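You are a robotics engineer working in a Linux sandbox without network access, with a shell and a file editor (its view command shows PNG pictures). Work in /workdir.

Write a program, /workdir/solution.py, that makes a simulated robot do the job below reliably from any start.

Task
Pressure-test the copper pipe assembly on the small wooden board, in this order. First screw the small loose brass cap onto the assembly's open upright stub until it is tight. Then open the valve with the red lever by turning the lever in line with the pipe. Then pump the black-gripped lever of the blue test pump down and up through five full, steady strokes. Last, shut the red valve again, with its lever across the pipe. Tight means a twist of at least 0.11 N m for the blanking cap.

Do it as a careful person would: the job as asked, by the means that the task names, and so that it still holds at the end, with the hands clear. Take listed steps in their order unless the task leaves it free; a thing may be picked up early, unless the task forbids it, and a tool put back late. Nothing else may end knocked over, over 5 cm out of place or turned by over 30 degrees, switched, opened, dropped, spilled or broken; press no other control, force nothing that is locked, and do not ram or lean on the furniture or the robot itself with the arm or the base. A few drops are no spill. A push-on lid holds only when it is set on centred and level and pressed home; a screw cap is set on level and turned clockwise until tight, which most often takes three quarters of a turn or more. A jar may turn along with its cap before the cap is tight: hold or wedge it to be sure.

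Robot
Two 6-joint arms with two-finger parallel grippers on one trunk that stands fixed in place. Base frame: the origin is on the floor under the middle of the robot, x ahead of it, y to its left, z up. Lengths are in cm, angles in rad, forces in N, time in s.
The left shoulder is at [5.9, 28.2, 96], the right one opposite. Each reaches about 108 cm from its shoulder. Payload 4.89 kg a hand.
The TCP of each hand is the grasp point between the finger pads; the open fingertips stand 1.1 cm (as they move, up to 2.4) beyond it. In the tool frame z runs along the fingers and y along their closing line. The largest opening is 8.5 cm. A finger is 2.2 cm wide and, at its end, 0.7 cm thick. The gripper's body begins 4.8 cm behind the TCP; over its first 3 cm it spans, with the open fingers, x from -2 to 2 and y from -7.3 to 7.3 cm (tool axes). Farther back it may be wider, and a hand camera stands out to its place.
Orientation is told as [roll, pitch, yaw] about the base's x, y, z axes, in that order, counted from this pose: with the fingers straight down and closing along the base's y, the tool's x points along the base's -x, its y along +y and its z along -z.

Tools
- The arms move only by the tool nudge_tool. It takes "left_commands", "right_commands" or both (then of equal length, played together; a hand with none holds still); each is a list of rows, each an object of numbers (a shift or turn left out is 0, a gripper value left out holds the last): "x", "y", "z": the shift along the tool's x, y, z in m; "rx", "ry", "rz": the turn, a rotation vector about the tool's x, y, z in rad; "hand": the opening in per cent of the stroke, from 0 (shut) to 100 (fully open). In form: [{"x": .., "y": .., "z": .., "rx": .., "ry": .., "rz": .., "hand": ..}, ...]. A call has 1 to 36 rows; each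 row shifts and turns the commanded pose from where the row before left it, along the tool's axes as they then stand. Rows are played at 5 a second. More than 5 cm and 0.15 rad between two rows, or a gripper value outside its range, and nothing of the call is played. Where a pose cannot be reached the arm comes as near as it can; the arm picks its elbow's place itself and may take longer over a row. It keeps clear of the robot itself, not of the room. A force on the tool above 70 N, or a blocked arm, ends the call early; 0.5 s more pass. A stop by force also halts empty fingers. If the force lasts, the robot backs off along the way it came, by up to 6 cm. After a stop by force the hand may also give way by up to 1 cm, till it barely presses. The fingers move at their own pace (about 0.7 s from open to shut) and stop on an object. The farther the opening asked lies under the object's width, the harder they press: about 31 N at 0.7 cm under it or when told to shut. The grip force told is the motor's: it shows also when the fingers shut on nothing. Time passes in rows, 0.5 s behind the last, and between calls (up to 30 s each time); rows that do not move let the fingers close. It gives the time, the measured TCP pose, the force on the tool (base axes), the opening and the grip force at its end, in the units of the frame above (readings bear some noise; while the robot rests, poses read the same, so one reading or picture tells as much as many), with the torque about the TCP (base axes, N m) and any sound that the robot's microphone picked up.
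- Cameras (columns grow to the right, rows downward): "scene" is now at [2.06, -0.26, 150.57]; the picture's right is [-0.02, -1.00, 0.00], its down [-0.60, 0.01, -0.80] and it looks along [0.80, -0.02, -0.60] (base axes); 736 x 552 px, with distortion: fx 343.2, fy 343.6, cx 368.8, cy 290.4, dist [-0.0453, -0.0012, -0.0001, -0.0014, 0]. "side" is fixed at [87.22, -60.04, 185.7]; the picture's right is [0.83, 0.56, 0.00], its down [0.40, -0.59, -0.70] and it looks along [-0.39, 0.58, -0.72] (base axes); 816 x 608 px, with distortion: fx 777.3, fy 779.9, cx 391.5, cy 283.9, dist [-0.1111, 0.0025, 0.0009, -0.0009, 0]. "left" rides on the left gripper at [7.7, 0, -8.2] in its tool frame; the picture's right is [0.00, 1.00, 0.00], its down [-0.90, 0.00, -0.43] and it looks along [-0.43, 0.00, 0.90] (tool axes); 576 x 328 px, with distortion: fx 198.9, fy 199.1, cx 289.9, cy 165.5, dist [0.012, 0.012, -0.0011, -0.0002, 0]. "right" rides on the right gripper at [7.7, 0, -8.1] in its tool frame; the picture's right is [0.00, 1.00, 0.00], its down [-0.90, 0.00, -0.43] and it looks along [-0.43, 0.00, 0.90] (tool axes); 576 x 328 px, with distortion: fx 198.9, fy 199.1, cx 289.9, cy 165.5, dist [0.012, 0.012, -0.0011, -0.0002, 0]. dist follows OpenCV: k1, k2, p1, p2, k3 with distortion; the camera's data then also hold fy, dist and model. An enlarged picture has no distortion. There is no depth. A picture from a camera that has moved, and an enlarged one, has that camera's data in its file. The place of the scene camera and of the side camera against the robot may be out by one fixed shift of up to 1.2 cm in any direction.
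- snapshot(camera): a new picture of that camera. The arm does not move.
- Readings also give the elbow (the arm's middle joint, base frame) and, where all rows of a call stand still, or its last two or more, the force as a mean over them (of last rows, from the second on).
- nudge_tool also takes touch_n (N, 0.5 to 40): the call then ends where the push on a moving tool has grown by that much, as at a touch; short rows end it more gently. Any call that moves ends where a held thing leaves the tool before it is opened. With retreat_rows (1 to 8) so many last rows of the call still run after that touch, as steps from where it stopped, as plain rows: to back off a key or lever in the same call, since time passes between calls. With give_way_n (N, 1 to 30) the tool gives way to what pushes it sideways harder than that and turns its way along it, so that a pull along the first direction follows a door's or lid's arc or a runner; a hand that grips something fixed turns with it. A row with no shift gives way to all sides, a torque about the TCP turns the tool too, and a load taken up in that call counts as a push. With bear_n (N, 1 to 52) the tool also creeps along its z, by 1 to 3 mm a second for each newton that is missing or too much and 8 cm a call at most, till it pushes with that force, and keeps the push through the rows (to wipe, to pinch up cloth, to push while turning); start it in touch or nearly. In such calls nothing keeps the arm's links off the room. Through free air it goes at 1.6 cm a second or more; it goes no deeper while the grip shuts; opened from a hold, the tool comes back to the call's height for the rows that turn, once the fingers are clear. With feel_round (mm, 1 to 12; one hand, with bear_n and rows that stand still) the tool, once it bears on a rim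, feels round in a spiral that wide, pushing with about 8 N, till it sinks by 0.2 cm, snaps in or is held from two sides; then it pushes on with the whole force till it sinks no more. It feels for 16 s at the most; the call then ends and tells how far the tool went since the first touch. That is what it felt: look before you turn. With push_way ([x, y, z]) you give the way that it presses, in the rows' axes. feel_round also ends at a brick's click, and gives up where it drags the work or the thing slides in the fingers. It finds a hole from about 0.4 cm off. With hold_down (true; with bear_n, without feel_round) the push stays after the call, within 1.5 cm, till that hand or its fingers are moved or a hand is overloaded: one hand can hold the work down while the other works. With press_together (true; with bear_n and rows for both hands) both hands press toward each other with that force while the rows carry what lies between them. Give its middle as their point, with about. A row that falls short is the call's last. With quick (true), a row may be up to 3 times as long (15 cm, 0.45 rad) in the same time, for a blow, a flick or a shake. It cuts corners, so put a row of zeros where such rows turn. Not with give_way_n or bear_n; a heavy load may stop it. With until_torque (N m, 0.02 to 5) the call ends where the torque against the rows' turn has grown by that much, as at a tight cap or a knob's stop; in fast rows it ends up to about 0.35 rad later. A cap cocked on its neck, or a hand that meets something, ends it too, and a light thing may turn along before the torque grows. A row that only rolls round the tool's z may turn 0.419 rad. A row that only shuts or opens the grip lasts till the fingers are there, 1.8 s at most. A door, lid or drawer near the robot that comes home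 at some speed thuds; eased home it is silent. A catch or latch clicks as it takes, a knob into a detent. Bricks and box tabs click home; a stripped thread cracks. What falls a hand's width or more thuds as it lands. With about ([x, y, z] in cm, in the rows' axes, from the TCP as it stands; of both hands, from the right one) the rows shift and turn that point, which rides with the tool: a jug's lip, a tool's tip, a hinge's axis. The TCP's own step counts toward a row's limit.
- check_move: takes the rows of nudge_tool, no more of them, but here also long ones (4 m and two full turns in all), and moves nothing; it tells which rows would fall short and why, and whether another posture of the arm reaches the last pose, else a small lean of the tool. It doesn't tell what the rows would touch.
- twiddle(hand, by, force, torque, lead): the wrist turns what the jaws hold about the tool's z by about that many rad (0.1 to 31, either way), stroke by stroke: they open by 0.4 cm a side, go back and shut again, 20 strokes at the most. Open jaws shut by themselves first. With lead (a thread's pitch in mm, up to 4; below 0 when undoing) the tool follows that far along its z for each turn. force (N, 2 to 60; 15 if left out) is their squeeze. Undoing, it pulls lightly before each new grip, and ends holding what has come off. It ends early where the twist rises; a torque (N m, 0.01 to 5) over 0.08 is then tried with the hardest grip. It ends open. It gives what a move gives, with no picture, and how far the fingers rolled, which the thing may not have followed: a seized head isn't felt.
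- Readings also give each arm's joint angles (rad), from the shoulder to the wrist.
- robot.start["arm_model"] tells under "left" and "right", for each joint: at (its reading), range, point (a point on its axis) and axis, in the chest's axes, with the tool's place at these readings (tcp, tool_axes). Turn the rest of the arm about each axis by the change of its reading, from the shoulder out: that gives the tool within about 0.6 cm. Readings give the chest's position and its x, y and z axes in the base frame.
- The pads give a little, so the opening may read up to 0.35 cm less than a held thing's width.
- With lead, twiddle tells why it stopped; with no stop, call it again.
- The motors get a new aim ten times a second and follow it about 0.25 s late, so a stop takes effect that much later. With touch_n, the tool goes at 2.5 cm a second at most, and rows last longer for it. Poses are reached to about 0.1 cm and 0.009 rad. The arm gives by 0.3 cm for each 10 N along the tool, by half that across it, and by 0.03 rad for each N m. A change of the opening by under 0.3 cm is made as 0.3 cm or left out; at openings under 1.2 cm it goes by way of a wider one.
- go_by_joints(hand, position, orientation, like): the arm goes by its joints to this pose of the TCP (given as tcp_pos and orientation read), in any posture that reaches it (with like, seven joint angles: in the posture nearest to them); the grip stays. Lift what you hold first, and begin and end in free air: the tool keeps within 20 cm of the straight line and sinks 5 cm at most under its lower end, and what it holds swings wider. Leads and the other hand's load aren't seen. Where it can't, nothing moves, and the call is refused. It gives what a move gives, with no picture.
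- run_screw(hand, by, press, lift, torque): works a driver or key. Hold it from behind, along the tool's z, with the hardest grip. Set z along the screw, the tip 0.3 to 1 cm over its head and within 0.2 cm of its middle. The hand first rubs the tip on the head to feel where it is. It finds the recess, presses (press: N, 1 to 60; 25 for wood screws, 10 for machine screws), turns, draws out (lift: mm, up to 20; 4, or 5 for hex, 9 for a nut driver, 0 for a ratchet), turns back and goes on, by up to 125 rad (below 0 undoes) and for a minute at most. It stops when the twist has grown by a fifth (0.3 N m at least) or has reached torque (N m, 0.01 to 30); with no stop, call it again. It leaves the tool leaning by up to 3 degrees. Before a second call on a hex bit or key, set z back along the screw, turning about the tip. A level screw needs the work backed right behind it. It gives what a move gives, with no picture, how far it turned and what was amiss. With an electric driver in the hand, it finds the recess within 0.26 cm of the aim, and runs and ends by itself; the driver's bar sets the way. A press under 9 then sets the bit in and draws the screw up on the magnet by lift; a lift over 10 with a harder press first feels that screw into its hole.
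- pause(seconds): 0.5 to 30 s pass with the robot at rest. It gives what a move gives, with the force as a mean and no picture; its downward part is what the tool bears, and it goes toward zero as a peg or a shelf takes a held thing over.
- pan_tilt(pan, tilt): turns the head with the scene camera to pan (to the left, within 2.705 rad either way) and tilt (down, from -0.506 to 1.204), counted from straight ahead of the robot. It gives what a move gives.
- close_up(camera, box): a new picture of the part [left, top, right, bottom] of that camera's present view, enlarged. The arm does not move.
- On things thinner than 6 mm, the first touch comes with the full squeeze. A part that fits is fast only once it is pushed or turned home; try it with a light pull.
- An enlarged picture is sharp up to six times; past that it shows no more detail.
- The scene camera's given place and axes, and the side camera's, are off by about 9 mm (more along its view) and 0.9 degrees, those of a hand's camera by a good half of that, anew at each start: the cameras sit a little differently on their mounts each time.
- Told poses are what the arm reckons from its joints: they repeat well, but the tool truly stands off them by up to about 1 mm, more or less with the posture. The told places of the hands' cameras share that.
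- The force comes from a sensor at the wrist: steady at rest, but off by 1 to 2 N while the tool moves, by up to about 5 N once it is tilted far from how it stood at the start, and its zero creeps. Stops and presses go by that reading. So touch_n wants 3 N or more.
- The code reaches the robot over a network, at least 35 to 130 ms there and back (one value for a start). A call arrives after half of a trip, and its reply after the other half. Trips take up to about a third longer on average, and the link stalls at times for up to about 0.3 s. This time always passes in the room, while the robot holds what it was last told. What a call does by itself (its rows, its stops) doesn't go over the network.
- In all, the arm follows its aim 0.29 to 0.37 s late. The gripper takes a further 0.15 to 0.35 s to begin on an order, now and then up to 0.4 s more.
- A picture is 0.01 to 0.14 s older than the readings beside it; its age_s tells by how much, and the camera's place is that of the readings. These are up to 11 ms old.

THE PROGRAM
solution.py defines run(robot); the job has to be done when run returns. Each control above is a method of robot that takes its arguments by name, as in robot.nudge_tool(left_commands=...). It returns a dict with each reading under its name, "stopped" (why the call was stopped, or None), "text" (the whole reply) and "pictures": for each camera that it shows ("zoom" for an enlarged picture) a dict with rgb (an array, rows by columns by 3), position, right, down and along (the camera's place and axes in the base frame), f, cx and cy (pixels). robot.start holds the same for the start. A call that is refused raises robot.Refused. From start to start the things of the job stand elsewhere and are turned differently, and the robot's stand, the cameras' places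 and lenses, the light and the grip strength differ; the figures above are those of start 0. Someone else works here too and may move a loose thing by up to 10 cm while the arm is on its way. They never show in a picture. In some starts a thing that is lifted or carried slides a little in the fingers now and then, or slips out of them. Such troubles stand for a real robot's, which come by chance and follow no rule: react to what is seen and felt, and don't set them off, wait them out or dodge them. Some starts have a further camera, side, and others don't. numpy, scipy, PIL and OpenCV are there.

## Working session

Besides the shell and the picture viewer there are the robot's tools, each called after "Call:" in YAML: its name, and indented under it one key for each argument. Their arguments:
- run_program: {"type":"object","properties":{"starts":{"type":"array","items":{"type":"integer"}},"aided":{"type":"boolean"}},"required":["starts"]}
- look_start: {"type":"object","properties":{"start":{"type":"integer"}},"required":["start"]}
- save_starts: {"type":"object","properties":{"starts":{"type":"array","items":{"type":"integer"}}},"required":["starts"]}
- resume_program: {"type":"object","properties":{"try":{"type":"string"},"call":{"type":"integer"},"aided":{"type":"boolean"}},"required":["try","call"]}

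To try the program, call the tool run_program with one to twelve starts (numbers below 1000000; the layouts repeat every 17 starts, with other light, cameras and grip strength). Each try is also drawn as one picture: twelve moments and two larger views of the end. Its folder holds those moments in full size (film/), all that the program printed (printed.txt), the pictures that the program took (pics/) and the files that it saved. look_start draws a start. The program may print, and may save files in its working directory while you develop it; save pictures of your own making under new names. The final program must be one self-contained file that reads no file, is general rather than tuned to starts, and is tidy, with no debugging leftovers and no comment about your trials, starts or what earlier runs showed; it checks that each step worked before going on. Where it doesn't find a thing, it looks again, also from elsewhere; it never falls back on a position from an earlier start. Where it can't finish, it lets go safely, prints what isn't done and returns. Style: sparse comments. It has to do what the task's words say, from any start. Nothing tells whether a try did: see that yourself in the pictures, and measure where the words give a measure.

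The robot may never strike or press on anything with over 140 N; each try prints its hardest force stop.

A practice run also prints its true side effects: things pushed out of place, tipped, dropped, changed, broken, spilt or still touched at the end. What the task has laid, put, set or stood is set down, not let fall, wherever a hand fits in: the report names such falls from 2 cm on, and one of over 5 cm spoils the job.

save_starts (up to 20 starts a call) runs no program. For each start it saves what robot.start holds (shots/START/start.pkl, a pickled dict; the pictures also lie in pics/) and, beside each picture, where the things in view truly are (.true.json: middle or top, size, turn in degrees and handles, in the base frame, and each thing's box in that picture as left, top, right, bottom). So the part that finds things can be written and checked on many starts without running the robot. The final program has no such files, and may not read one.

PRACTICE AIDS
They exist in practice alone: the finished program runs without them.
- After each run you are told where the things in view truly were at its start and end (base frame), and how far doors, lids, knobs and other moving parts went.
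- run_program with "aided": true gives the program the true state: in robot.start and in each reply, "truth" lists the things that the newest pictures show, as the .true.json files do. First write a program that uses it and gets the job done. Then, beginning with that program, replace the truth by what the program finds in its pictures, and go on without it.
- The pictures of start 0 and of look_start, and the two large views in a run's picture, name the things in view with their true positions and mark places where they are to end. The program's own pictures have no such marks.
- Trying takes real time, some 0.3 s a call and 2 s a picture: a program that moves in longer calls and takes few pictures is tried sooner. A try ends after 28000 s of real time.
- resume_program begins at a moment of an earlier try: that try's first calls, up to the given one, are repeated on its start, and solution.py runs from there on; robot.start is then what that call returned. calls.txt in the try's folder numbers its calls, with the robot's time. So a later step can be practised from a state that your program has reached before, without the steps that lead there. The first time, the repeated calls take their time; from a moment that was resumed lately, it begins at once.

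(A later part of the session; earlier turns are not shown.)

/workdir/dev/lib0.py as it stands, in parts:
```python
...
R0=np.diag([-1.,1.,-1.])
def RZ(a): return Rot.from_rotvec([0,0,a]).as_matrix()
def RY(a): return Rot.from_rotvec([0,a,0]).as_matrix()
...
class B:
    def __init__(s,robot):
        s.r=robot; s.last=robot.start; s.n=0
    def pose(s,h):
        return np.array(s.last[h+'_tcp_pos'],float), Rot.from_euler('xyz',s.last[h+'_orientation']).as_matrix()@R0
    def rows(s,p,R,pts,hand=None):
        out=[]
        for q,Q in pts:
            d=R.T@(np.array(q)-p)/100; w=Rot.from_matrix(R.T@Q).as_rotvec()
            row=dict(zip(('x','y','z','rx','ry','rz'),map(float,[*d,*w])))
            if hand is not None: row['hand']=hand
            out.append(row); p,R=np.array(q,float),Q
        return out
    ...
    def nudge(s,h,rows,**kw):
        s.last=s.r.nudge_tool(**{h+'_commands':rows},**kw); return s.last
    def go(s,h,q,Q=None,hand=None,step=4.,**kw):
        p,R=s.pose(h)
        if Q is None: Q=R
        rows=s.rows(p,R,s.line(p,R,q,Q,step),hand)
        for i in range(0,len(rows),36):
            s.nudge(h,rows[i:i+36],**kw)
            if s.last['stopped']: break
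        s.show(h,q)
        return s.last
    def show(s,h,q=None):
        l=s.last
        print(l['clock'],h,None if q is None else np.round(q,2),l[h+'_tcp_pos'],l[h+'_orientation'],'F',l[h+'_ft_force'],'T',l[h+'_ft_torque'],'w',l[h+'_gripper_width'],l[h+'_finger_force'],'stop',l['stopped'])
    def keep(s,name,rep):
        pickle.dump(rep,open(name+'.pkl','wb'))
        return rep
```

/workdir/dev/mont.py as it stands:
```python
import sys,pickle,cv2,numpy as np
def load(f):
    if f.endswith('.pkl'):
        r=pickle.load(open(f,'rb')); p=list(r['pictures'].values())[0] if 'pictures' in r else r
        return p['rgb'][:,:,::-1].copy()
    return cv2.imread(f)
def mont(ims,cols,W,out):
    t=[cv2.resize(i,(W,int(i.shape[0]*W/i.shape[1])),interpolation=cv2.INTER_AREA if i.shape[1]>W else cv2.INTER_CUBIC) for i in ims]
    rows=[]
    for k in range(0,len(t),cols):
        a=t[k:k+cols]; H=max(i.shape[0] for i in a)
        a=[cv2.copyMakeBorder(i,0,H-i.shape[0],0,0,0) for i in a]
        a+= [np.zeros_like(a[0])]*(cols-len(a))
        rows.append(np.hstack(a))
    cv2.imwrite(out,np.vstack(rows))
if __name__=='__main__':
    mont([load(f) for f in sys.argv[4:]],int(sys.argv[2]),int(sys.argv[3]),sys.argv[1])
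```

Call:
run_program:
  starts: [0]
  aided: true

```text
start 0: the program ran to its end; ended at 59 s after 38 calls; force stops 0; side effects: none; picture: runs/003_start0/film.png
truly, at the start (base frame, cm): test manifold middle [74.0, 11.5, 95.5], turned -90.0 degrees; test line valve middle [71.7, 3.0, 98.1], turned to 0.0 degrees (shut 0.0, open 90.0); test pump lever middle [71.3, -30.0, 121.9], turned to -0.0 degrees (shut 0.0, open 30.0); pipe bender lever middle [65.6, 43.1, 96.7], turned to 0.0 degrees (shut 0.0, open 130.0); release valve middle [70.0, 10.6, 98.1], turned to 0.0 degrees (shut 0.0, open 90.0); blanking cap middle [61.0, 10.0, 91.2], turned 180.0 degrees; last length of the copper pipe middle [60.0, 57.2, 90.5], turned to -0.0 degrees (shut 0.0, open 45.0)
truly, at the end (base frame, cm): test manifold middle [74.0, 11.5, 95.5], turned -90.0 degrees; test line valve middle [71.7, 3.0, 98.1], turned to 0.0 degrees (shut 0.0, open 90.0); test pump lever middle [71.3, -30.0, 121.9], turned to -0.0 degrees (shut 0.0, open 30.0); blanking cap middle [75.0, 24.0, 102.2], turned -120.0 degrees; release valve middle [70.0, 10.6, 98.1], turned to 0.0 degrees (shut 0.0, open 90.0); pipe bender lever middle [65.6, 43.1, 96.7], turned to 0.0 degrees (shut 0.0, open 130.0); last length of the copper pipe middle [60.0, 57.2, 90.5], turned to -0.0 degrees (shut 0.0, open 45.0)
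truly, parts that move: test line valve turns from 0 (shut) to 90 (open) degrees: 0 at the start, 0 to 0 on the way, 0 at the end; test pump lever turns from 0 (shut) to 30 (open) degrees: -0 at the start, -0 to -0 on the way, -0 at the end; pipe bender lever turns from 0 (shut) to 130 (open) degrees: 0 at the start, 0 to 0 on the way, 0 at the end; release valve turns from 0 (shut) to 90 (open) degrees: 0 at the start, 0 to 0 on the way, 0 at the end; last length of the copper pipe turns from 0 (shut) to 45 (open) degrees: -0 at the start, -0 to -0 on the way, -0 at the end; spanners drawer slides from 0 (shut) to 360 (open) mm: 0 at the start, 0 to 0 on the way, 0 at the end; third length of the copper pipe turns from 0 (shut) to 45 (open) degrees: -0 at the start, -0 to -0 on the way, -0 at the end
ne, None), ('test pump lever', -0.0, [71.3, -30.0, 121.9], None, None), ('blanking cap', None, [75.0, 24.0, 102.4], 40.0, 0)]
27.7 left None [75.06, 23.99, 104.06] [0.0, 0.0, -2.429] F [-0.3, -0.3, 4.1] T [0.04, 0.07, 0.05] w 2.76 31.3 stop None
   >> [] [('test line valve', 0.0, [71.7, 3.0, 98.1], None, None), ('test pump lever', -0.0, [71.3, -30.0, 121.9], None, None), ('blanking cap', None, [75.0, 24.0, 102.4], 11.0, 0)]
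   >> ['taken'] [('test line valve', 0.0, [71.7, 3.0, 98.1], None, None), ('test pump lever', -0.0, [71.3, -30.0, 121.9], None, None), ('blanking cap', None, [75.0, 24.0, 102.4], 11.0, 0)]
29.4 left None [75.06, 23.98, 104.03] [0.0, 0.002, -2.929] F [-0.7, -0.1, 6.1] T [0.03, 0.03, 0.04] w 2.76 30.8 stop None
   >> [] [('test line valve', 0.0, [71.7, 3.0, 98.1], None, None), ('test pump lever', -0.0, [71.3, -30.0, 121.9], None, None), ('blanking cap', None, [75.0, 24.0, 102.4], -18.0, 0)]
   >> ['taken'] [('test line valve', 0.0, [71.7, 3.0, 98.1], None, None), ('test pump lever', -0.0, [71.3, -30.0, 121.9], None, None), ('blanking cap', None, [75.0, 24.0, 102.4], -18.0, 0)]
   >> ['6.60 times; it has an f, cx and cy of its own'] [('test line valve', 0.0, [71.7, 3.0, 98.1], None, None), ('test pump lever', -0.0, [71.3, -30.0, 121.9], None, None), ('blanking cap', None, [75.0, 24.0, 102.4], -18.0, 0)]
54.9 left None [75.0, 23.98, 103.93] [0.004, -0.002, -0.573] F [-0.5, -0.4, 0.2] T [0.04, -0.06, 0.02] w 4.12 0.1 stop the twist at the wrist rose to the torque asked for
   >> ['fingers rolled: 1.745', 'strokes: 3', 'stopped: the twist at the wrist rose to the torque asked for'] [('test line valve', 0.0, [71.7, 3.0, 98.1], None, None), ('test pump lever', -0.0, [71.3, -30.0, 121.9], None, None), ('blanking cap', None, [75.0, 24.0, 102.2], -120.0, 0)]
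57.2 left [ 75.    23.98 111.93] [75.07, 24.0, 111.92] [0.004, -0.004, -0.573] F [0.0, -0.3, -0.5] T [0.03, 0.02, -0.01] w 6.01 0.0 stop None
58.9 left [ 75.    23.98 111.93] [74.96, 23.97, 111.97] [0.004, 0.0, 0.0] F [-0.3, -0.9, -0.3] T [0.11, -0.04, 0.01] w 6.01 0.3 stop None
   >> ['6.60 times; it has an f, cx and cy of its own'] [('test line valve', 0.0, [71.7, 3.0, 98.1], None, None), ('test pump lever', -0.0, [71.3, -30.0, 121.9], None, None), ('blanking cap', None, [75.0, 24.0, 102.2], -120.0, 0)]
   >> ['taken'] [('test line valve', 0.0, [71.7, 3.0, 98.1], None, None), ('test pump lever', -0.0, [71.3, -30.0, 121.9], None, None), ('blanking cap', None, [75.0, 24.0, 102.2], -120.0, 0)]
```

```bash
cd /workdir/runs/003_start0; sed -e "s/('test line valve[^)]*), //; s/('test pump lever[^)]*), //" printed.txt | grep -v "taken" | cut -c1-220; python3 ../../dev/mont.py /workdir/pics/a.png 3 500 g0.pkl g1.pkl g1s.pkl g2.pkl g2l.pkl g3.pkl g4.pkl g5.pkl g6.pkl
```

```text
2.1 left [ 61.   10.  105.2] [60.98, 9.98, 105.22] [0.005, -0.002, 0.522] F [0.1, -0.4, 0.1] T [0.05, 0.0, 0.02] w 5.12 0.1 stop None
4.2 left [61.  10.  92.8] [61.0, 10.01, 92.84] [-0.005, 0.005, 0.525] F [0.1, -0.5, 0.2] T [0.05, 0.03, 0.01] w 5.12 0.1 stop None
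5.8 left None [60.99, 10.0, 92.84] [-0.005, 0.004, 0.525] F [0.0, -0.2, 0.5] T [0.02, 0.01, 0.02] w 2.76 30.8 stop None
   >> [] [('blanking cap', None, [61.0, 10.0, 91.2], -180.0, 0)]
7.4 left [ 61.   10.  107.2] [60.98, 10.0, 107.13] [-0.002, -0.003, 0.525] F [0.4, 0.0, -1.2] T [-0.01, 0.04, 0.01] w 2.76 30.5 stop None
9.9 left [ 75.  24. 106.] [75.03, 23.91, 106.08] [0.002, 0.0, 1.569] F [-0.4, -0.2, -0.4] T [0.0, -0.07, 0.02] w 2.76 30.6 stop None
   >> ['6.60 times; it has an f, cx and cy of its own'] [('blanking cap', None, [75.0, 23.9, 104.4], -120.0, 0)]
12.1 left [ 75.  24. 100.] [75.02, 23.96, 104.3] [0.0, 0.0, 1.567] F [0.1, -0.2, 0.4] T [-0.01, 0.01, 0.02] w 2.76 30.9 stop stopped in row 8 (left hand): the force on the tool changed by as much as was asked; the comman
   >> ["stopped in row 8 (left hand): the force on the tool changed by as much as was asked; the commanded pose now lies on the row's line, as far along as the tool got"] [('blanking cap', None, [75.0, 24.0, 102.6], -120
   >> ['6.60 times; it has an f, cx and cy of its own'] [('blanking cap', None, [75.0, 24.0, 102.6], -120.0, 0)]
13.9 left None [75.02, 23.96, 104.3] [0.0, 0.0, 1.567] F [0.1, -0.1, 4.2] T [0.01, 0.08, 0.01] w 2.76 31.2 stop None
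   >> [] [('blanking cap', None, [75.0, 24.0, 102.6], -120.0, 0)]
15.6 left None [75.02, 23.96, 104.27] [0.0, 0.0, 1.075] F [-0.5, -0.5, 4.1] T [0.1, 0.04, 0.05] w 2.76 30.9 stop None
   >> [] [('blanking cap', None, [75.0, 24.0, 102.6], -148.0, 0)]
17.3 left None [75.0, 23.98, 104.25] [0.0, 0.0, 0.574] F [-0.3, 0.2, 4.1] T [-0.01, 0.07, 0.05] w 2.76 31.0 stop None
   >> [] [('blanking cap', None, [75.0, 24.0, 102.6], -177.0, 0)]
19.0 left None [75.0, 23.98, 104.21] [0.0, 0.0, 0.073] F [-0.5, -0.5, 4.4] T [0.08, 0.05, 0.04] w 2.76 30.5 stop None
   >> [] [('blanking cap', None, [75.0, 24.0, 102.6], 154.0, 0)]
20.8 left None [75.01, 23.99, 104.18] [0.0, 0.0, -0.426] F [-0.7, 0.1, 4.2] T [0.03, 0.02, 0.04] w 2.76 30.9 stop None
   >> [] [('blanking cap', None, [75.0, 24.0, 102.5], 126.0, 0)]
22.5 left None [75.02, 24.0, 104.15] [0.0, 0.0, -0.927] F [-0.4, -0.1, 4.1] T [0.03, 0.06, 0.06] w 2.76 30.9 stop None
   >> [] [('blanking cap', None, [75.0, 24.0, 102.5], 97.0, 0)]
24.2 left None [75.01, 23.99, 104.13] [0.0, 0.0, -1.428] F [-0.6, 0.6, 5.9] T [-0.06, 0.08, 0.03] w 2.76 30.6 stop None
   >> [] [('blanking cap', None, [75.0, 24.0, 102.5], 68.0, 0)]
26.0 left None [75.01, 23.99, 104.1] [0.0, 0.0, -1.927] F [-0.4, 0.1, 5.6] T [0.0, 0.1, 0.06] w 2.76 30.9 stop None
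   >> [] [('blanking cap', None, [75.0, 24.0, 102.4], 40.0, 0)]
27.7 left None [75.06, 23.99, 104.06] [0.0, 0.0, -2.429] F [-0.3, -0.3, 4.1] T [0.04, 0.07, 0.05] w 2.76 31.3 stop None
   >> [] [('blanking cap', None, [75.0, 24.0, 102.4], 11.0, 0)]
29.4 left None [75.06, 23.98, 104.03] [0.0, 0.002, -2.929] F [-0.7, -0.1, 6.1] T [0.03, 0.03, 0.04] w 2.76 30.8 stop None
   >> [] [('blanking cap', None, [75.0, 24.0, 102.4], -18.0, 0)]
   >> ['6.60 times; it has an f, cx and cy of its own'] [('blanking cap', None, [75.0, 24.0, 102.4], -18.0, 0)]
54.9 left None [75.0, 23.98, 103.93] [0.004, -0.002, -0.573] F [-0.5, -0.4, 0.2] T [0.04, -0.06, 0.02] w 4.12 0.1 stop the twist at the wrist rose to the torque asked for
   >> ['fingers rolled: 1.745', 'strokes: 3', 'stopped: the twist at the wrist rose to the torque asked for'] [('blanking cap', None, [75.0, 24.0, 102.2], -120.0, 0)]
57.2 left [ 75.    23.98 111.93] [75.07, 24.0, 111.92] [0.004, -0.004, -0.573] F [0.0, -0.3, -0.5] T [0.03, 0.02, -0.01] w 6.01 0.0 stop None
58.9 left [ 75.    23.98 111.93] [74.96, 23.97, 111.97] [0.004, 0.0, 0.0] F [-0.3, -0.9, -0.3] T [0.11, -0.04, 0.01] w 6.01 0.3 stop None
   >> ['6.60 times; it has an f, cx and cy of its own'] [('blanking cap', None, [75.0, 24.0, 102.2], -120.0, 0)]
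```

View /workdir/pics/a.png

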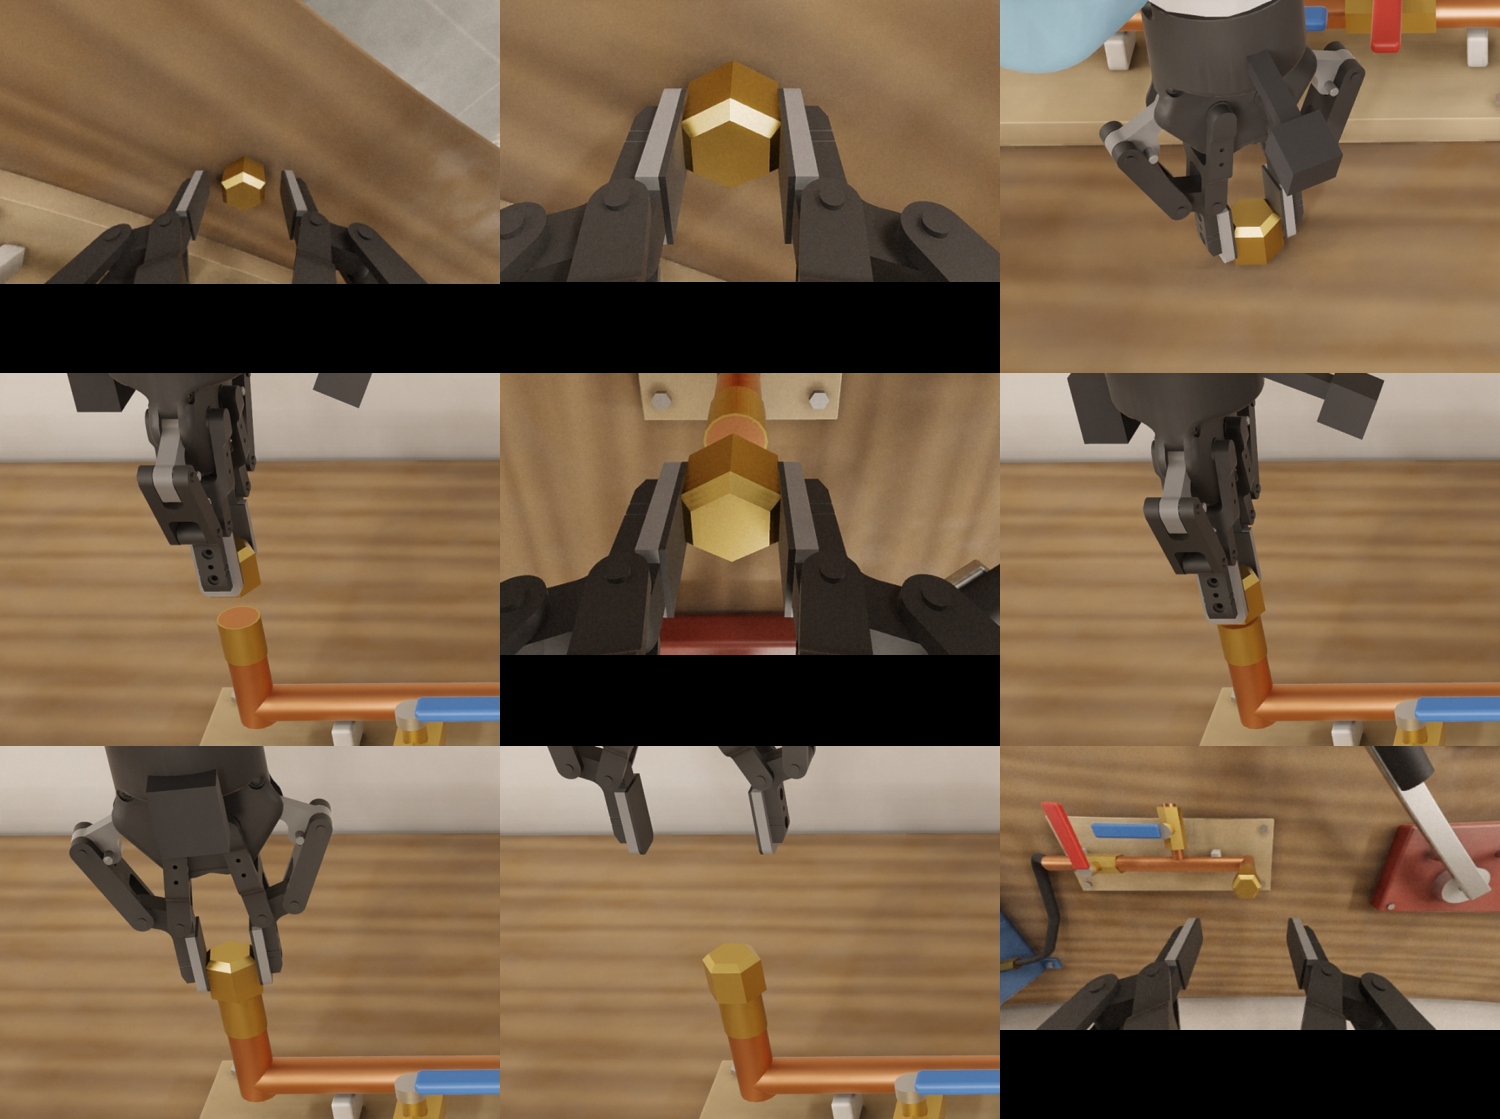

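```bash
cd /workdir; cat dev/lib0.py > solution.py; cat >> solution.py <<'E'
def extra(r):
    std=('clock','left_','right_','chest','head','left joints','right joints')
    print('   >>',[l for l in r['text'].split('\n') if not l.startswith(std)], [(t['name'][5:9],t.get('now')) for t in r.get('truth',[]) if t['name'] in('test line valve','test pump lever')])
def run(robot):
    b=B(robot)
    piv=np.array([75,3,97.4]); pp=np.array([93,-30,113.6]); ph=np.array([63.5,-30,125.5])
    def vp(a): return piv+RZ(a)@[-4.5,0,0]+[0,0,2.3],RZ(a)@R0
    b.go('left',vp(0)[0]+[0,0,10],R0,hand=45)
    b.go('left',vp(0)[0],R0,step=1.5)
    b.keep('v0',robot.snapshot(camera='left'))
    b.nudge('left',[{'hand':0}]); b.show('left')
    b.keep('v1',robot.close_up(camera='scene',box=[280,240,400,330]))
    for a in range(15,91,15):
        b.go('left',*vp(np.radians(a))); extra(robot.snapshot(camera='left'))
    for a in (92,94,96):
        b.go('left',*vp(np.radians(a))); extra(robot.snapshot(camera='left'))
    b.go('left',*vp(np.radians(90)))
    b.keep('v2',robot.close_up(camera='scene',box=[280,240,400,330]))
    b.nudge('left',[{'hand':45}])
    b.go('left',b.pose('left')[0]+[0,0,12])
    b.keep('v3',robot.snapshot(camera='left'))
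    b.go('left',[60,25,120],R0)
    def hp(a):
        Q=RY(-a); return pp+Q@(ph-pp+[0,0,0]),Q@R0
    b.go('right',ph+[0,0,12],R0,hand=80)
    b.go('right',ph,R0,step=2)
    b.keep('p0',robot.snapshot(camera='right'))
    b.nudge('right',[{'hand':0}]); b.show('right')
    b.keep('p1',robot.snapshot(camera='side'))
    for a in list(range(4,29,4))+[30,31,32]+list(range(28,-1,-4))+[-1,-2,0]:
        b.go('right',*hp(np.radians(a))); extra(robot.snapshot(camera='right'))
    for k in range(4):
        b.keep('q%d'%k,robot.close_up(camera='scene',box=[415,165,485,225]))
        for a0,a1 in ((0,30),(30,0)):
            p,R=b.pose('right')
            b.nudge('right',b.rows(p,R,[hp(np.radians(a)) for a in np.linspace(a0,a1,9)[1:]])); b.show('right'); extra(b.last);extra(robot.snapshot(camera='right'))
    b.keep('q4',robot.close_up(camera='scene',box=[415,165,485,225]))
    b.nudge('right',[{'hand':80}])
    b.go('right',ph+[0,0,12],R0)
    robot.pause(seconds=20)
    b.keep('q5',robot.close_up(camera='scene',box=[415,165,485,225]))
E
```

```text
(no output)
```

Call:
resume_program:
  try: "003_start0"
  call: 38
  aided: true

```text
start 0: the program ran to its end; ended at 153 s after 101 calls; force stops 0; side effects: none; picture: runs/004_start0/film.png
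truly, at the start (base frame, cm): test manifold middle [74.0, 11.5, 95.5], turned -90.0 degrees; test line valve middle [71.7, 3.0, 98.1], turned to 0.0 degrees (shut 0.0, open 90.0); test pump lever middle [71.3, -30.0, 121.9], turned to -0.0 degrees (shut 0.0, open 30.0); pipe bender lever middle [65.6, 43.1, 96.7], turned to 0.0 degrees (shut 0.0, open 130.0); release valve middle [70.0, 10.6, 98.1], turned to 0.0 degrees (shut 0.0, open 90.0); blanking cap middle [61.0, 10.0, 91.2], turned 180.0 degrees; last length of the copper pipe middle [60.0, 57.2, 90.5], turned to -0.0 degrees (shut 0.0, open 45.0)
truly, at the end (base frame, cm): test manifold middle [74.0, 11.5, 95.5], turned -90.0 degrees; test line valve middle [75.0, -0.4, 98.1], turned to 90.0 degrees (shut 0.0, open 90.0); test pump lever middle [71.3, -30.0, 121.9], turned to -0.0 degrees (shut 0.0, open 30.0); blanking cap middle [75.0, 24.0, 102.2], turned -120.0 degrees; release valve middle [70.0, 10.6, 98.1], turned to 0.0 degrees (shut 0.0, open 90.0); pipe bender lever middle [65.6, 43.1, 96.7], turned to 0.0 degrees (shut 0.0, open 130.0); pliers middle [102.2, -19.9, 148.8], turned -105.0 degrees; last length of the copper pipe middle [60.0, 57.2, 90.5], turned to -0.0 degrees (shut 0.0, open 45.0)
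truly, parts that move: test line valve turns from 0 (shut) to 90 (open) degrees: 0 at the start, 0 to 90 on the way, 90 at the end; test pump lever turns from 0 (shut) to 30 (open) degrees: -0 at the start, -0 to 30 on the way, -0 at the end; pipe bender lever turns from 0 (shut) to 130 (open) degrees: 0 at the start, 0 to 0 on the way, 0 at the end; release valve turns from 0 (shut) to 90 (open) degrees: 0 at the start, 0 to 0 on the way, 0 at the end; last length of the copper pipe turns from 0 (shut) to 45 (open) degrees: -0 at the start, -0 to -0 on the way, -0 at the end; spanners drawer slides from 0 (shut) to 360 (open) mm: 0 at the start, 0 to 0 on the way, 0 at the end; third length of the copper pipe turns from 0 (shut) to 45 (open) degrees: -0 at the start, -0 to -0 on the way, -0 at the end
ght [ 63.71 -30.   126.01] [63.82, -29.96, 125.25] [0.005, 0.03, 0.0] F [-23.0, 24.7, -10.7] T [-0.08, 0.21, 0.08] w 2.67 31.1 stop None
   >> ['taken'] [('line', 90.0), ('pump', -0.0)]
108.4 right [ 63.93 -30.   126.52] [64.31, -29.97, 125.92] [0.009, 0.037, -0.002] F [-12.0, 27.6, -29.7] T [0.14, 0.36, 0.1] w 2.67 31.4 stop None
   >> ['taken'] [('line', 90.0), ('pump', -0.0)]
109.3 right [ 63.5 -30.  125.5] [64.25, -29.97, 126.02] [0.002, -0.01, 0.0] F [13.4, 28.1, -16.0] T [0.29, 0.2, -0.1] w 2.67 31.1 stop None
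   >> ['taken'] [('line', 90.0), ('pump', -0.0)]
111.7 right None [61.57, -29.95, 110.36] [0.004, -0.55, 0.002] F [16.3, 42.5, 6.8] T [0.4, -0.25, -0.11] w 2.67 30.8 stop None
   >> ['heard: thud'] [('line', 90.0), ('pump', 29.2)]
   >> ['taken'] [('line', 90.0), ('pump', 29.2)]
114.1 right None [63.46, -29.96, 125.08] [-0.002, 0.014, 0.0] F [2.1, 29.9, 0.4] T [0.38, -0.01, 0.02] w 2.67 30.9 stop None
   >> [] [('line', 90.0), ('pump', 2.1)]
   >> ['taken'] [('line', 90.0), ('pump', 2.1)]
116.5 right None [61.41, -29.96, 109.85] [0.005, -0.53, 0.0] F [7.0, 42.2, 13.0] T [0.31, -0.07, -0.06] w 2.67 30.4 stop None
   >> ['heard: thud'] [('line', 90.0), ('pump', 30.0)]
   >> ['taken'] [('line', 90.0), ('pump', 30.0)]
118.8 right None [63.33, -29.96, 124.91] [-0.005, 0.011, 0.0] F [-6.7, 30.3, 4.4] T [0.22, -0.11, 0.09] w 2.67 30.6 stop None
   >> [] [('line', 90.0), ('pump', 2.4)]
   >> ['taken'] [('line', 90.0), ('pump', 2.4)]
121.2 right None [61.4, -29.97, 109.77] [0.007, -0.529, 0.002] F [-9.0, 40.7, 13.5] T [0.46, 0.04, 0.19] w 2.67 30.5 stop None
   >> ['heard: thud'] [('line', 90.0), ('pump', 30.0)]
   >> ['taken'] [('line', 90.0), ('pump', 30.0)]
123.5 right None [63.39, -29.94, 125.03] [-0.005, 0.014, 0.0] F [-14.2, 29.3, 5.4] T [0.27, 0.27, 0.38] w 2.67 31.0 stop None
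   >> [] [('line', 90.0), ('pump', 2.1)]
   >> ['taken'] [('line', 90.0), ('pump', 2.0)]
125.9 right None [61.67, -29.95, 109.67] [-0.002, -0.537, 0.002] F [-13.5, 40.4, 15.3] T [0.28, -0.04, 0.19] w 2.67 30.6 stop None
   >> ['heard: thud'] [('line', 90.0), ('pump', 30.0)]
   >> ['taken'] [('line', 90.0), ('pump', 30.0)]
128.2 right None [63.57, -29.97, 124.85] [0.002, 0.012, -0.002] F [-13.0, 32.0, 5.2] T [0.2, 0.21, 0.36] w 2.67 30.7 stop None
   >> [] [('line', 90.0), ('pump', 1.9)]
   >> ['taken'] [('line', 90.0), ('pump', 1.9)]
132.6 right [ 63.5 -30.  137.5] [63.84, -31.0, 137.24] [-0.024, -0.005, -0.019] F [-0.3, -0.4, 0.4] T [0.05, -0.03, 0.0] w 6.85 0.1 stop None
```

```bash
cd /workdir/runs/004_start0; cat printed.txt | tr '\n' '~' | sed 's/~   >> \[.taken.\]//g' | tr '~' '\n' | cut -c1-220 | head -42; python3 ../../dev/mont.py /workdir/pics/a.png 4 400 v0.pkl v1.pkl v2.pkl v3.pkl p0.pkl p1.pkl q0.pkl q1.pkl q2.pkl q3.pkl q4.pkl q5.pkl
```

```text
60.9 left [ 70.5   3.  109.7] [70.42, 2.99, 109.67] [0.0, 0.0, 0.0] F [0.4, 0.0, -0.2] T [-0.01, 0.07, 0.02] w 3.79 0.0 stop None
63.0 left [70.5  3.  99.7] [70.49, 2.94, 99.81] [-0.002, 0.0, 0.0] F [-0.1, -0.3, 0.0] T [0.03, -0.01, 0.02] w 3.79 0.0 stop None
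64.5 left None [70.49, 2.98, 99.82] [0.0, 0.0, 0.002] F [-0.8, 1.8, 1.6] T [0.09, 0.28, 0.03] w 1.6 31.0 stop None
65.7 left [70.65  1.84 99.7 ] [70.64, 1.88, 99.8] [0.002, 0.002, 0.251] F [-1.4, 3.7, 2.9] T [0.03, 0.24, -0.06] w 1.6 31.2 stop None [('line', 14.4), ('pump', -0.0)]
67.0 left [71.1   0.75 99.7 ] [71.1, 0.69, 99.8] [0.002, 0.002, 0.529] F [-3.2, 2.9, 5.1] T [0.03, 0.04, -0.04] w 1.6 30.9 stop None [('line', 30.3), ('pump', -0.0)]
68.2 left [71.82 -0.18 99.7 ] [71.81, -0.21, 99.81] [0.0, 0.003, 0.782] F [-2.8, 0.8, 5.4] T [0.02, -0.02, -0.03] w 1.6 30.4 stop None [('line', 44.8), ('pump', -0.0)]
69.5 left [72.75 -0.9  99.7 ] [72.74, -0.94, 99.79] [-0.003, 0.002, 1.049] F [-4.3, -0.4, 8.8] T [-0.02, 0.15, -0.04] w 1.6 30.9 stop None [('line', 60.1), ('pump', -0.0)]
70.8 left [73.84 -1.35 99.7 ] [73.84, -1.4, 99.77] [-0.004, 0.001, 1.309] F [-3.2, -1.5, 8.7] T [-0.02, 0.0, -0.08] w 1.6 30.5 stop None [('line', 75.0), ('pump', -0.0)]
72.2 left [75.  -1.5 99.7] [74.99, -1.58, 99.78] [-0.005, 0.002, 1.569] F [-1.4, -3.7, 11.5] T [0.04, 0.01, -0.15] w 1.6 30.8 stop None [('line', 89.9), ('pump', -0.0)]
73.1 left [75.16 -1.5  99.7 ] [75.01, -1.57, 99.77] [0.002, 0.0, 1.58] F [-5.5, -4.1, 10.0] T [-0.13, 0.03, -0.81] w 1.6 31.0 stop None [('line', 90.0), ('pump', -0.0)]
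74.0 left [75.31 -1.49 99.7 ] [75.01, -1.53, 99.78] [0.007, 0.0, 1.642] F [-15.4, -3.1, 13.4] T [-0.08, 0.15, -0.85] w 1.76 30.2 stop None [('line', 90.0), ('pump', -0.0)]
75.0 left [75.47 -1.48 99.7 ] [75.03, -1.5, 99.77] [0.012, 0.001, 1.674] F [-27.3, -0.9, 16.2] T [-0.3, 0.36, -0.84] w 1.83 31.1 stop None [('line', 90.0), ('pump', -0.0)]
75.9 left [75.  -1.5 99.7] [75.01, -1.57, 99.77] [0.003, 0.003, 1.586] F [-27.1, -3.4, 15.9] T [-0.22, 0.47, -0.47] w 1.64 31.1 stop None
79.4 left [ 75.    -1.58 111.77] [75.77, -1.25, 110.92] [-0.018, -0.006, 1.6] F [0.5, 0.2, -0.1] T [-0.04, 0.08, 0.01] w 3.79 0.0 stop None
82.9 left [ 60  25 120] [59.95, 24.89, 120.1] [0.003, 0.002, 0.0] F [0.2, -0.8, 0.3] T [0.11, 0.04, 0.02] w 3.79 0.1 stop None
85.4 right [ 63.5 -30.  137.5] [63.43, -30.06, 137.53] [0.002, 0.002, 0.0] F [-0.3, 0.3, 0.5] T [-0.04, -0.03, 0.02] w 6.85 0.1 stop None
87.5 right [ 63.5 -30.  125.5] [63.56, -30.02, 125.47] [0.0, 0.002, 0.0] F [-0.2, -0.1, 0.6] T [0.02, -0.02, 0.02] w 6.85 0.0 stop None
89.5 right None [63.58, -29.96, 125.48] [0.002, 0.002, 0.0] F [-1.5, 2.2, 1.4] T [0.21, -0.03, 0.03] w 2.67 30.6 stop None
90.6 right [ 62.74 -30.   123.41] [62.81, -29.94, 123.4] [0.002, -0.072, 0.0] F [0.7, 3.2, 1.5] T [0.34, 0.02, 0.05] w 2.67 30.7 stop None [('line', 90.0), ('pump', 4.0)]
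91.5 right [ 62.13 -30.   121.28] [62.2, -29.96, 121.32] [-0.002, -0.144, 0.0] F [4.5, 4.8, 0.7] T [0.44, -0.11, 0.07] w 2.67 31.0 stop None [('line', 90.0), ('pump', 7.9)]
92.5 right [ 61.67 -30.   119.11] [61.7, -29.94, 119.09] [-0.002, -0.216, 0.0] F [7.3, 6.8, 1.8] T [-0.14, -0.13, 0.03] w 2.67 31.1 stop None [('line', 90.0), ('pump', 12.0)]
93.4 right [ 61.36 -30.   116.91] [61.41, -29.96, 117.03] [0.0, -0.281, 0.0] F [10.5, 10.3, 1.7] T [-0.13, -0.32, -0.07] w 2.67 30.6 stop None [('line', 90.0), ('pump', 15.8)]
94.3 right [ 61.21 -30.   114.69] [61.22, -29.95, 114.74] [0.0, -0.352, 0.0] F [9.2, 10.5, 3.4] T [-0.09, -0.26, -0.02] w 2.67 31.1 stop None [('line', 90.0), ('pump', 19.9)]
95.3 right [ 61.21 -30.   112.47] [61.21, -29.97, 112.54] [0.0, -0.417, 0.0] F [8.8, 13.7, 4.0] T [-0.18, -0.32, -0.05] w 2.67 30.7 stop None [('line', 90.0), ('pump', 23.9)]
96.2 right [ 61.37 -30.   110.26] [61.35, -29.96, 110.24] [0.002, -0.49, 0.0] F [11.9, 15.2, 5.7] T [-0.25, -0.31, -0.07] w 2.67 30.5 stop None [('line', 90.0), ('pump', 28.1)]
97.2 right [ 61.5  -30.   109.16] [61.48, -29.96, 109.23] [0.002, -0.522, 0.0] F [11.6, 17.1, 5.3] T [0.11, -0.26, -0.24] w 2.67 31.3 stop None [('line', 90.0), ('pump', 29.9)]
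98.1 right [ 61.58 -30.   108.61] [61.49, -29.96, 109.12] [0.0, -0.542, 0.002] F [8.4, 16.4, 17.3] T [0.16, -0.03, -0.14] w 2.67 30.8 stop None [('line', 90.0), ('pump', 30.0)]
99.0 right [ 61.68 -30.   108.06] [61.42, -29.93, 108.66] [-0.007, -0.573, 0.004] F [3.5, 15.6, 27.0] T [0.14, -0.29, -0.04] w 2.65 30.9 stop None [('line', 90.0), ('pump', 30.0)]
100.0 right [ 61.37 -30.   110.26] [61.33, -29.94, 108.98] [0.0, -0.473, -0.002] F [-2.5, 19.4, 3.0] T [-0.23, -0.26, 0.04] w 2.65 30.8 stop None [('line', 90.0), ('pump', 29.4)]
100.9 right [ 61.21 -30.   112.47] [61.03, -29.95, 112.35] [0.005, -0.402, -0.001] F [-9.7, 22.8, 0.5] T [-0.23, 0.12, -0.15] w 2.65 30.7 stop None [('line', 90.0), ('pump', 23.3)]
101.9 right [ 61.21 -30.   114.69] [61.06, -29.95, 114.77] [0.002, -0.347, 0.0] F [-12.0, 21.1, 0.8] T [-0.11, 0.13, 0.06] w 2.65 30.9 stop None [('line', 90.0), ('pump', 18.9)]
102.8 right [ 61.36 -30.   116.91] [61.22, -29.95, 117.04] [0.0, -0.281, 0.0] F [-16.6, 20.1, 2.4] T [0.01, 0.0, 0.07] w 2.65 30.7 stop None [('line', 90.0), ('pump', 14.8)]
103.7 right [ 61.67 -30.   119.11] [61.54, -29.97, 119.15] [-0.002, -0.213, 0.002] F [-21.7, 22.2, 5.9] T [0.05, -0.03, -0.12] w 2.65 30.5 stop None [('line', 90.0), ('pump', 11.0)]
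104.7 right [ 62.13 -30.   121.28] [62.08, -29.95, 121.44] [0.0, -0.143, 0.0] F [-24.8, 22.1, 7.2] T [-0.17, -0.08, 0.07] w 2.65 30.8 stop None [('line', 90.0), ('pump', 6.8)]
105.6 right [ 62.74 -30.   123.41] [62.69, -29.97, 123.45] [-0.002, -0.077, -0.002] F [-24.5, 21.3, 8.6] T [0.11, -0.18, 0.1] w 2.65 30.9 stop None [('line', 90.0), ('pump', 3.0)]
106.5 right [ 63.5 -30.  125.5] [63.47, -29.94, 125.04] [0.0, 0.012, 0.003] F [-27.7, 23.9, -0.1] T [-0.19, -0.04, -0.02] w 2.65 30.7 stop None [('line', 90.0), ('pump', -0.0)]
107.5 right [ 63.71 -30.   126.01] [63.82, -29.96, 125.25] [0.005, 0.03, 0.0] F [-23.0, 24.7, -10.7] T [-0.08, 0.21, 0.08] w 2.67 31.1 stop None [('line', 90.0), ('pump', -0.0)]
108.4 right [ 63.93 -30.   126.52] [64.31, -29.97, 125.92] [0.009, 0.037, -0.002] F [-12.0, 27.6, -29.7] T [0.14, 0.36, 0.1] w 2.67 31.4 stop None [('line', 90.0), ('pump', -0.0)]
109.3 right [ 63.5 -30.  125.5] [64.25, -29.97, 126.02] [0.002, -0.01, 0.0] F [13.4, 28.1, -16.0] T [0.29, 0.2, -0.1] w 2.67 31.1 stop None [('line', 90.0), ('pump', -0.0)]
111.7 right None [61.57, -29.95, 110.36] [0.004, -0.55, 0.002] F [16.3, 42.5, 6.8] T [0.4, -0.25, -0.11] w 2.67 30.8 stop None
   >> ['heard: thud'] [('line', 90.0), ('pump', 29.2)] [('line', 90.0), ('pump', 29.2)]
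114.1 right None [63.46, -29.96, 125.08] [-0.002, 0.014, 0.0] F [2.1, 29.9, 0.4] T [0.38, -0.01, 0.02] w 2.67 30.9 stop None
```

View /workdir/pics/a.png

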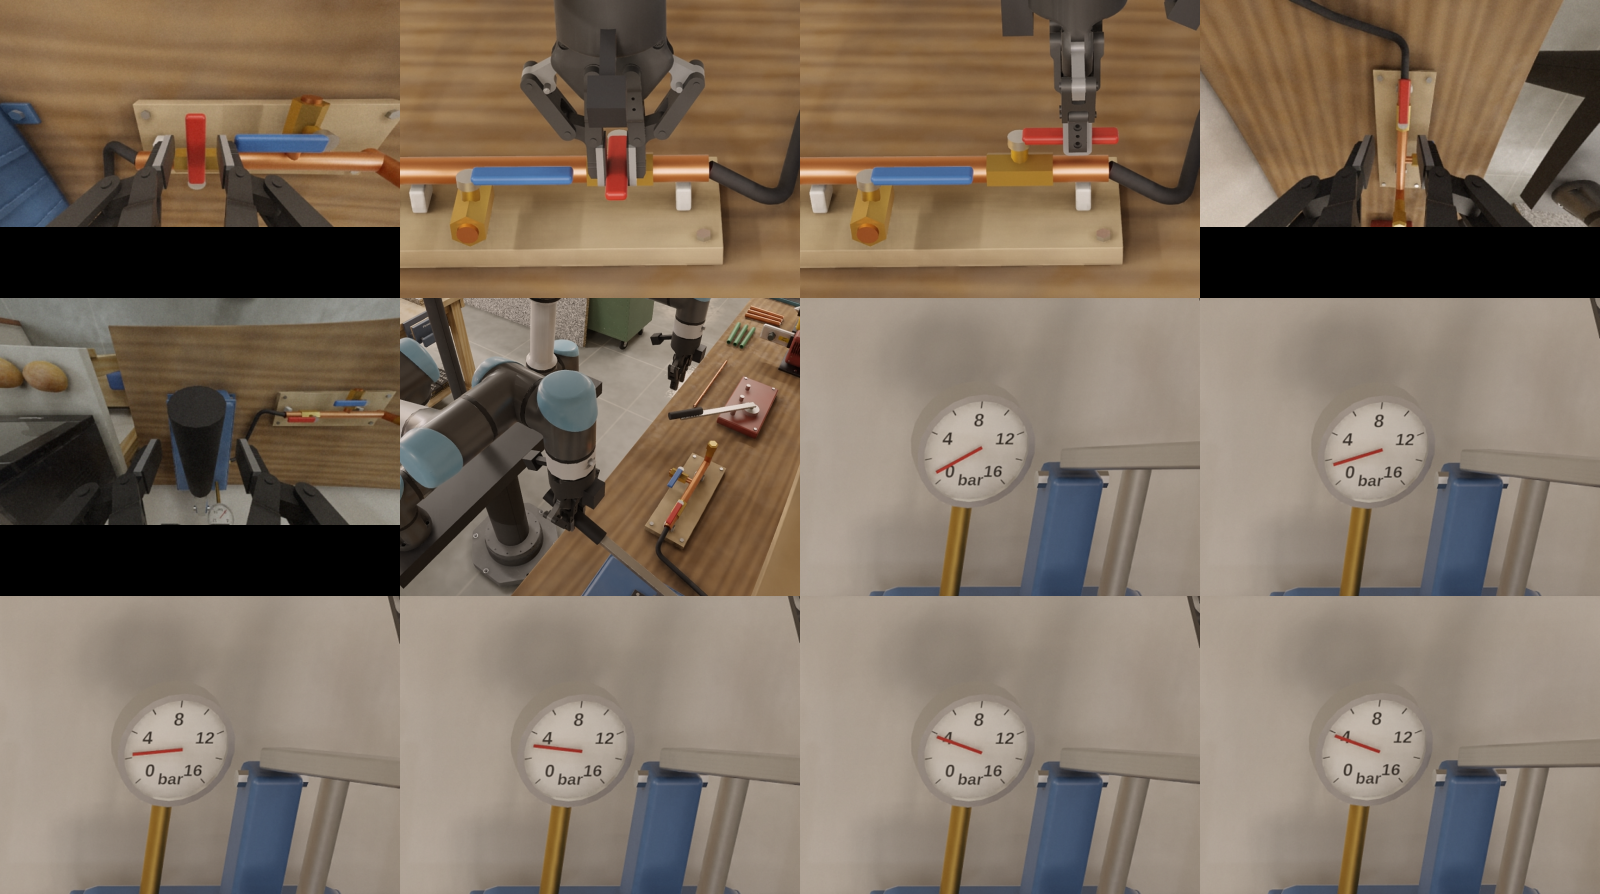

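```bash
cd /workdir; python3 - <<'E'
s=open('dev/lib0.py').read()
s=s.replace("s.r=robot; s.last=robot.start; s.n=0","s.r=robot; s.last=robot.start; s.n=0; s.cmd={h:s.pose(h) for h in('left','right')}")
s=s.replace("""s.last=s.r.nudge_tool(**{h+'_commands':rows},**kw); return s.last""","""s.last=s.r.nudge_tool(**{h+'_commands':rows},**kw)
        p,R=s.cmd[h]
        for w in rows:
            p=p+R@np.array([w.get(k,0) for k in 'xyz'])*100; R=R@Rot.from_rotvec([w.get('r'+k,0) for k in 'xyz']).as_matrix()
        s.cmd[h]=(p,R)
        if s.last['stopped'] or 'bear_n' in kw or 'give_way_n' in kw: s.cmd[h]=s.pose(h)
        return s.last""")
s=s.replace("""        p,R=s.pose(h)
        if Q is None""","""        p,R=s.cmd[h]
        if Q is None""")
s=s.replace("'stop',l['stopped'])","'stop',(l['stopped'] or '')[:60], l.get('heard',''))")
open('dev/lib0.py','w').write(s)
E
cat runs/003_start0/calls.txt | head -12
cat dev/lib0.py > solution.py; cat >> solution.py <<'E'
def cap(r):
    print('   >>',[(t['centre'],t.get('yaw'),t.get('tilt')) for t in r.get('truth',[]) if t['name'] in('blanking cap',)])
def run(robot):
    b=B(robot)
    stub=np.array([75,24,101.])
    G=RZ(np.radians(90))@R0
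    for d in (1.0,0.7,0.5,0.35,0.2):
        b.go('left',stub+[d,0,5],G)
        b.go('left',stub+[d,0,1],G,step=0.3,touch_n=4)
        b.nudge('left',[{}]*3); b.show('left')
        cap(robot.snapshot(camera='left'))
        b.go('left',stub+[d,0,6],G,step=0.3,touch_n=6)
        cap(robot.snapshot(camera='left'))
        if b.last['stopped']: break
    b.keep('g2',robot.close_up(camera='scene',box=[210,220,320,300]))
E
```

```text
1 2.1 s nudge_tool
2 4.2 s nudge_tool
3 4.3 s snapshot
4 5.8 s nudge_tool
5 5.8 s close_up
6 5.9 s close_up
7 7.4 s nudge_tool
8 9.9 s nudge_tool
9 9.9 s close_up
10 9.9 s close_up
11 12.1 s nudge_tool
12 12.2 s close_up
```

Call:
resume_program:
  try: "003_start0"
  call: 8
  aided: true

```text
start 0: the program ran to its end; ended at 48 s after 31 calls; force stops 0; side effects: test cap is still touched; picture: runs/005_start0/film.png
truly, at the start (base frame, cm): test manifold middle [74.0, 11.5, 95.5], turned -90.0 degrees; test line valve middle [71.7, 3.0, 98.1], turned to 0.0 degrees (shut 0.0, open 90.0); test pump lever middle [71.3, -30.0, 121.9], turned to -0.0 degrees (shut 0.0, open 30.0); pipe bender lever middle [65.6, 43.1, 96.7], turned to 0.0 degrees (shut 0.0, open 130.0); release valve middle [70.0, 10.6, 98.1], turned to 0.0 degrees (shut 0.0, open 90.0); blanking cap middle [61.0, 10.0, 91.2], turned 180.0 degrees; last length of the copper pipe middle [60.0, 57.2, 90.5], turned to -0.0 degrees (shut 0.0, open 45.0)
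truly, at the end (base frame, cm): test manifold middle [74.0, 11.5, 95.5], turned -90.0 degrees; test line valve middle [71.7, 3.0, 98.1], turned to 0.0 degrees (shut 0.0, open 90.0); test pump lever middle [71.3, -30.0, 121.9], turned to -0.0 degrees (shut 0.0, open 30.0); blanking cap middle [75.1, 24.0, 105.4], turned -120.0 degrees; release valve middle [70.0, 10.6, 98.1], turned to 0.0 degrees (shut 0.0, open 90.0); pipe bender lever middle [65.6, 43.1, 96.7], turned to 0.0 degrees (shut 0.0, open 130.0); last length of the copper pipe middle [60.0, 57.2, 90.5], turned to -0.0 degrees (shut 0.0, open 45.0); spanners drawer middle [71.9, 4.0, 70.7], slid to 0.0 (shut 0.0, open 36.0)
truly, parts that move: test line valve turns from 0 (shut) to 90 (open) degrees: 0 at the start, 0 to 0 on the way, 0 at the end; test pump lever turns from 0 (shut) to 30 (open) degrees: -0 at the start, -0 to -0 on the way, -0 at the end; pipe bender lever turns from 0 (shut) to 130 (open) degrees: 0 at the start, 0 to 0 on the way, 0 at the end; release valve turns from 0 (shut) to 90 (open) degrees: 0 at the start, 0 to 0 on the way, 0 at the end; last length of the copper pipe turns from 0 (shut) to 45 (open) degrees: -0 at the start, -0 to -0 on the way, -0 at the end; spanners drawer slides from 0 (shut) to 360 (open) mm: 0 at the start, 0 to 0 on the way, 0 at the end; third length of the copper pipe turns from 0 (shut) to 45 (open) degrees: -0 at the start, -0 to -0 on the way, -0 at the end
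  24.  102. ] [75.69, 23.94, 103.84] [0.002, 0.0, 1.576] F [-0.3, -0.4, 1.3] T [0.04, -0.04, 0.01] w 2.76 30.5 stop stopped in row 10 (left hand): the force on the tool changed 
22.2 left None [75.68, 23.94, 103.84] [0.002, 0.0, 1.576] F [0.0, -0.3, 0.3] T [0.03, -0.03, 0.02] w 2.76 31.1 stop  
   >> [([75.7, 23.9, 102.2], -120.0, 0)]
25.1 left [ 75.7  24.  107. ] [75.67, 24.03, 107.01] [0.002, 0.0, 1.567] F [-0.2, -0.5, -0.6] T [0.06, -0.03, 0.01] w 2.76 29.8 stop  
   >> [([75.6, 24.0, 105.4], -120.0, 0)]
26.1 left [ 75.5  24.  106. ] [75.46, 24.05, 106.06] [0.002, 0.0, 1.567] F [-0.1, -0.3, -0.1] T [0.04, -0.02, 0.03] w 2.76 30.5 stop  
28.6 left [ 75.5  24.  102. ] [75.47, 24.04, 103.85] [0.002, 0.0, 1.567] F [-0.5, -0.5, 0.7] T [0.06, -0.08, 0.03] w 2.76 31.5 stop stopped in row 10 (left hand): the force on the tool changed 
29.9 left None [75.47, 24.04, 103.85] [0.002, 0.0, 1.567] F [-0.5, -0.4, 0.1] T [0.05, -0.08, 0.02] w 2.76 30.1 stop  
   >> [([75.5, 24.0, 102.2], -120.0, 0)]
32.8 left [ 75.5  24.  107. ] [75.46, 24.02, 107.02] [0.002, 0.0, 1.576] F [-0.2, -0.6, -0.7] T [0.08, -0.02, 0.01] w 2.76 30.8 stop  
   >> [([75.4, 24.0, 105.4], -120.0, 0)]
33.7 left [ 75.35  24.   106.  ] [75.3, 24.03, 105.99] [-0.005, 0.0, 1.576] F [-0.1, -0.4, -0.3] T [0.04, -0.01, 0.01] w 2.76 30.9 stop  
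36.0 left [ 75.35  24.   102.  ] [75.3, 24.0, 104.21] [-0.005, 0.0, 1.576] F [0.3, -0.2, -0.3] T [0.02, 0.05, 0.03] w 2.76 30.3 stop stopped in row 9 (left hand): the force on the tool changed  
37.3 left None [75.31, 24.01, 104.23] [-0.007, 0.0, 1.576] F [0.2, -0.1, -0.2] T [-0.01, 0.03, 0.02] w 2.76 30.4 stop  
   >> [([75.3, 24.0, 102.7], -120.0, 0)]
40.1 left [ 75.35  24.   107.  ] [75.41, 24.0, 106.99] [0.002, 0.0, 1.567] F [0.0, 0.1, -1.1] T [-0.04, 0.01, 0.0] w 2.76 30.6 stop  
   >> [([75.4, 24.0, 105.4], -120.0, 0)]
41.0 left [ 75.2  24.  106. ] [75.29, 24.01, 106.02] [0.002, 0.0, 1.567] F [0.5, -0.1, -0.4] T [0.02, 0.08, 0.02] w 2.76 30.3 stop  
43.4 left [ 75.2  24.  102. ] [75.31, 24.01, 104.2] [0.002, 0.0, 1.567] F [0.1, -0.2, 0.9] T [0.01, 0.0, 0.03] w 2.76 30.4 stop stopped in row 9 (left hand): the force on the tool changed  
44.6 left None [75.3, 24.01, 104.2] [0.002, 0.0, 1.567] F [0.2, -0.5, 0.3] T [0.04, 0.03, 0.03] w 2.76 30.6 stop  
   >> [([75.3, 24.0, 102.7], -120.0, 0)]
47.4 left [ 75.2  24.  107. ] [75.12, 23.97, 106.98] [0.002, 0.0, 1.567] F [0.0, -0.6, -0.4] T [0.09, 0.01, 0.01] w 2.76 30.6 stop  
   >> [([75.1, 24.0, 105.4], -120.0, 0)]
```

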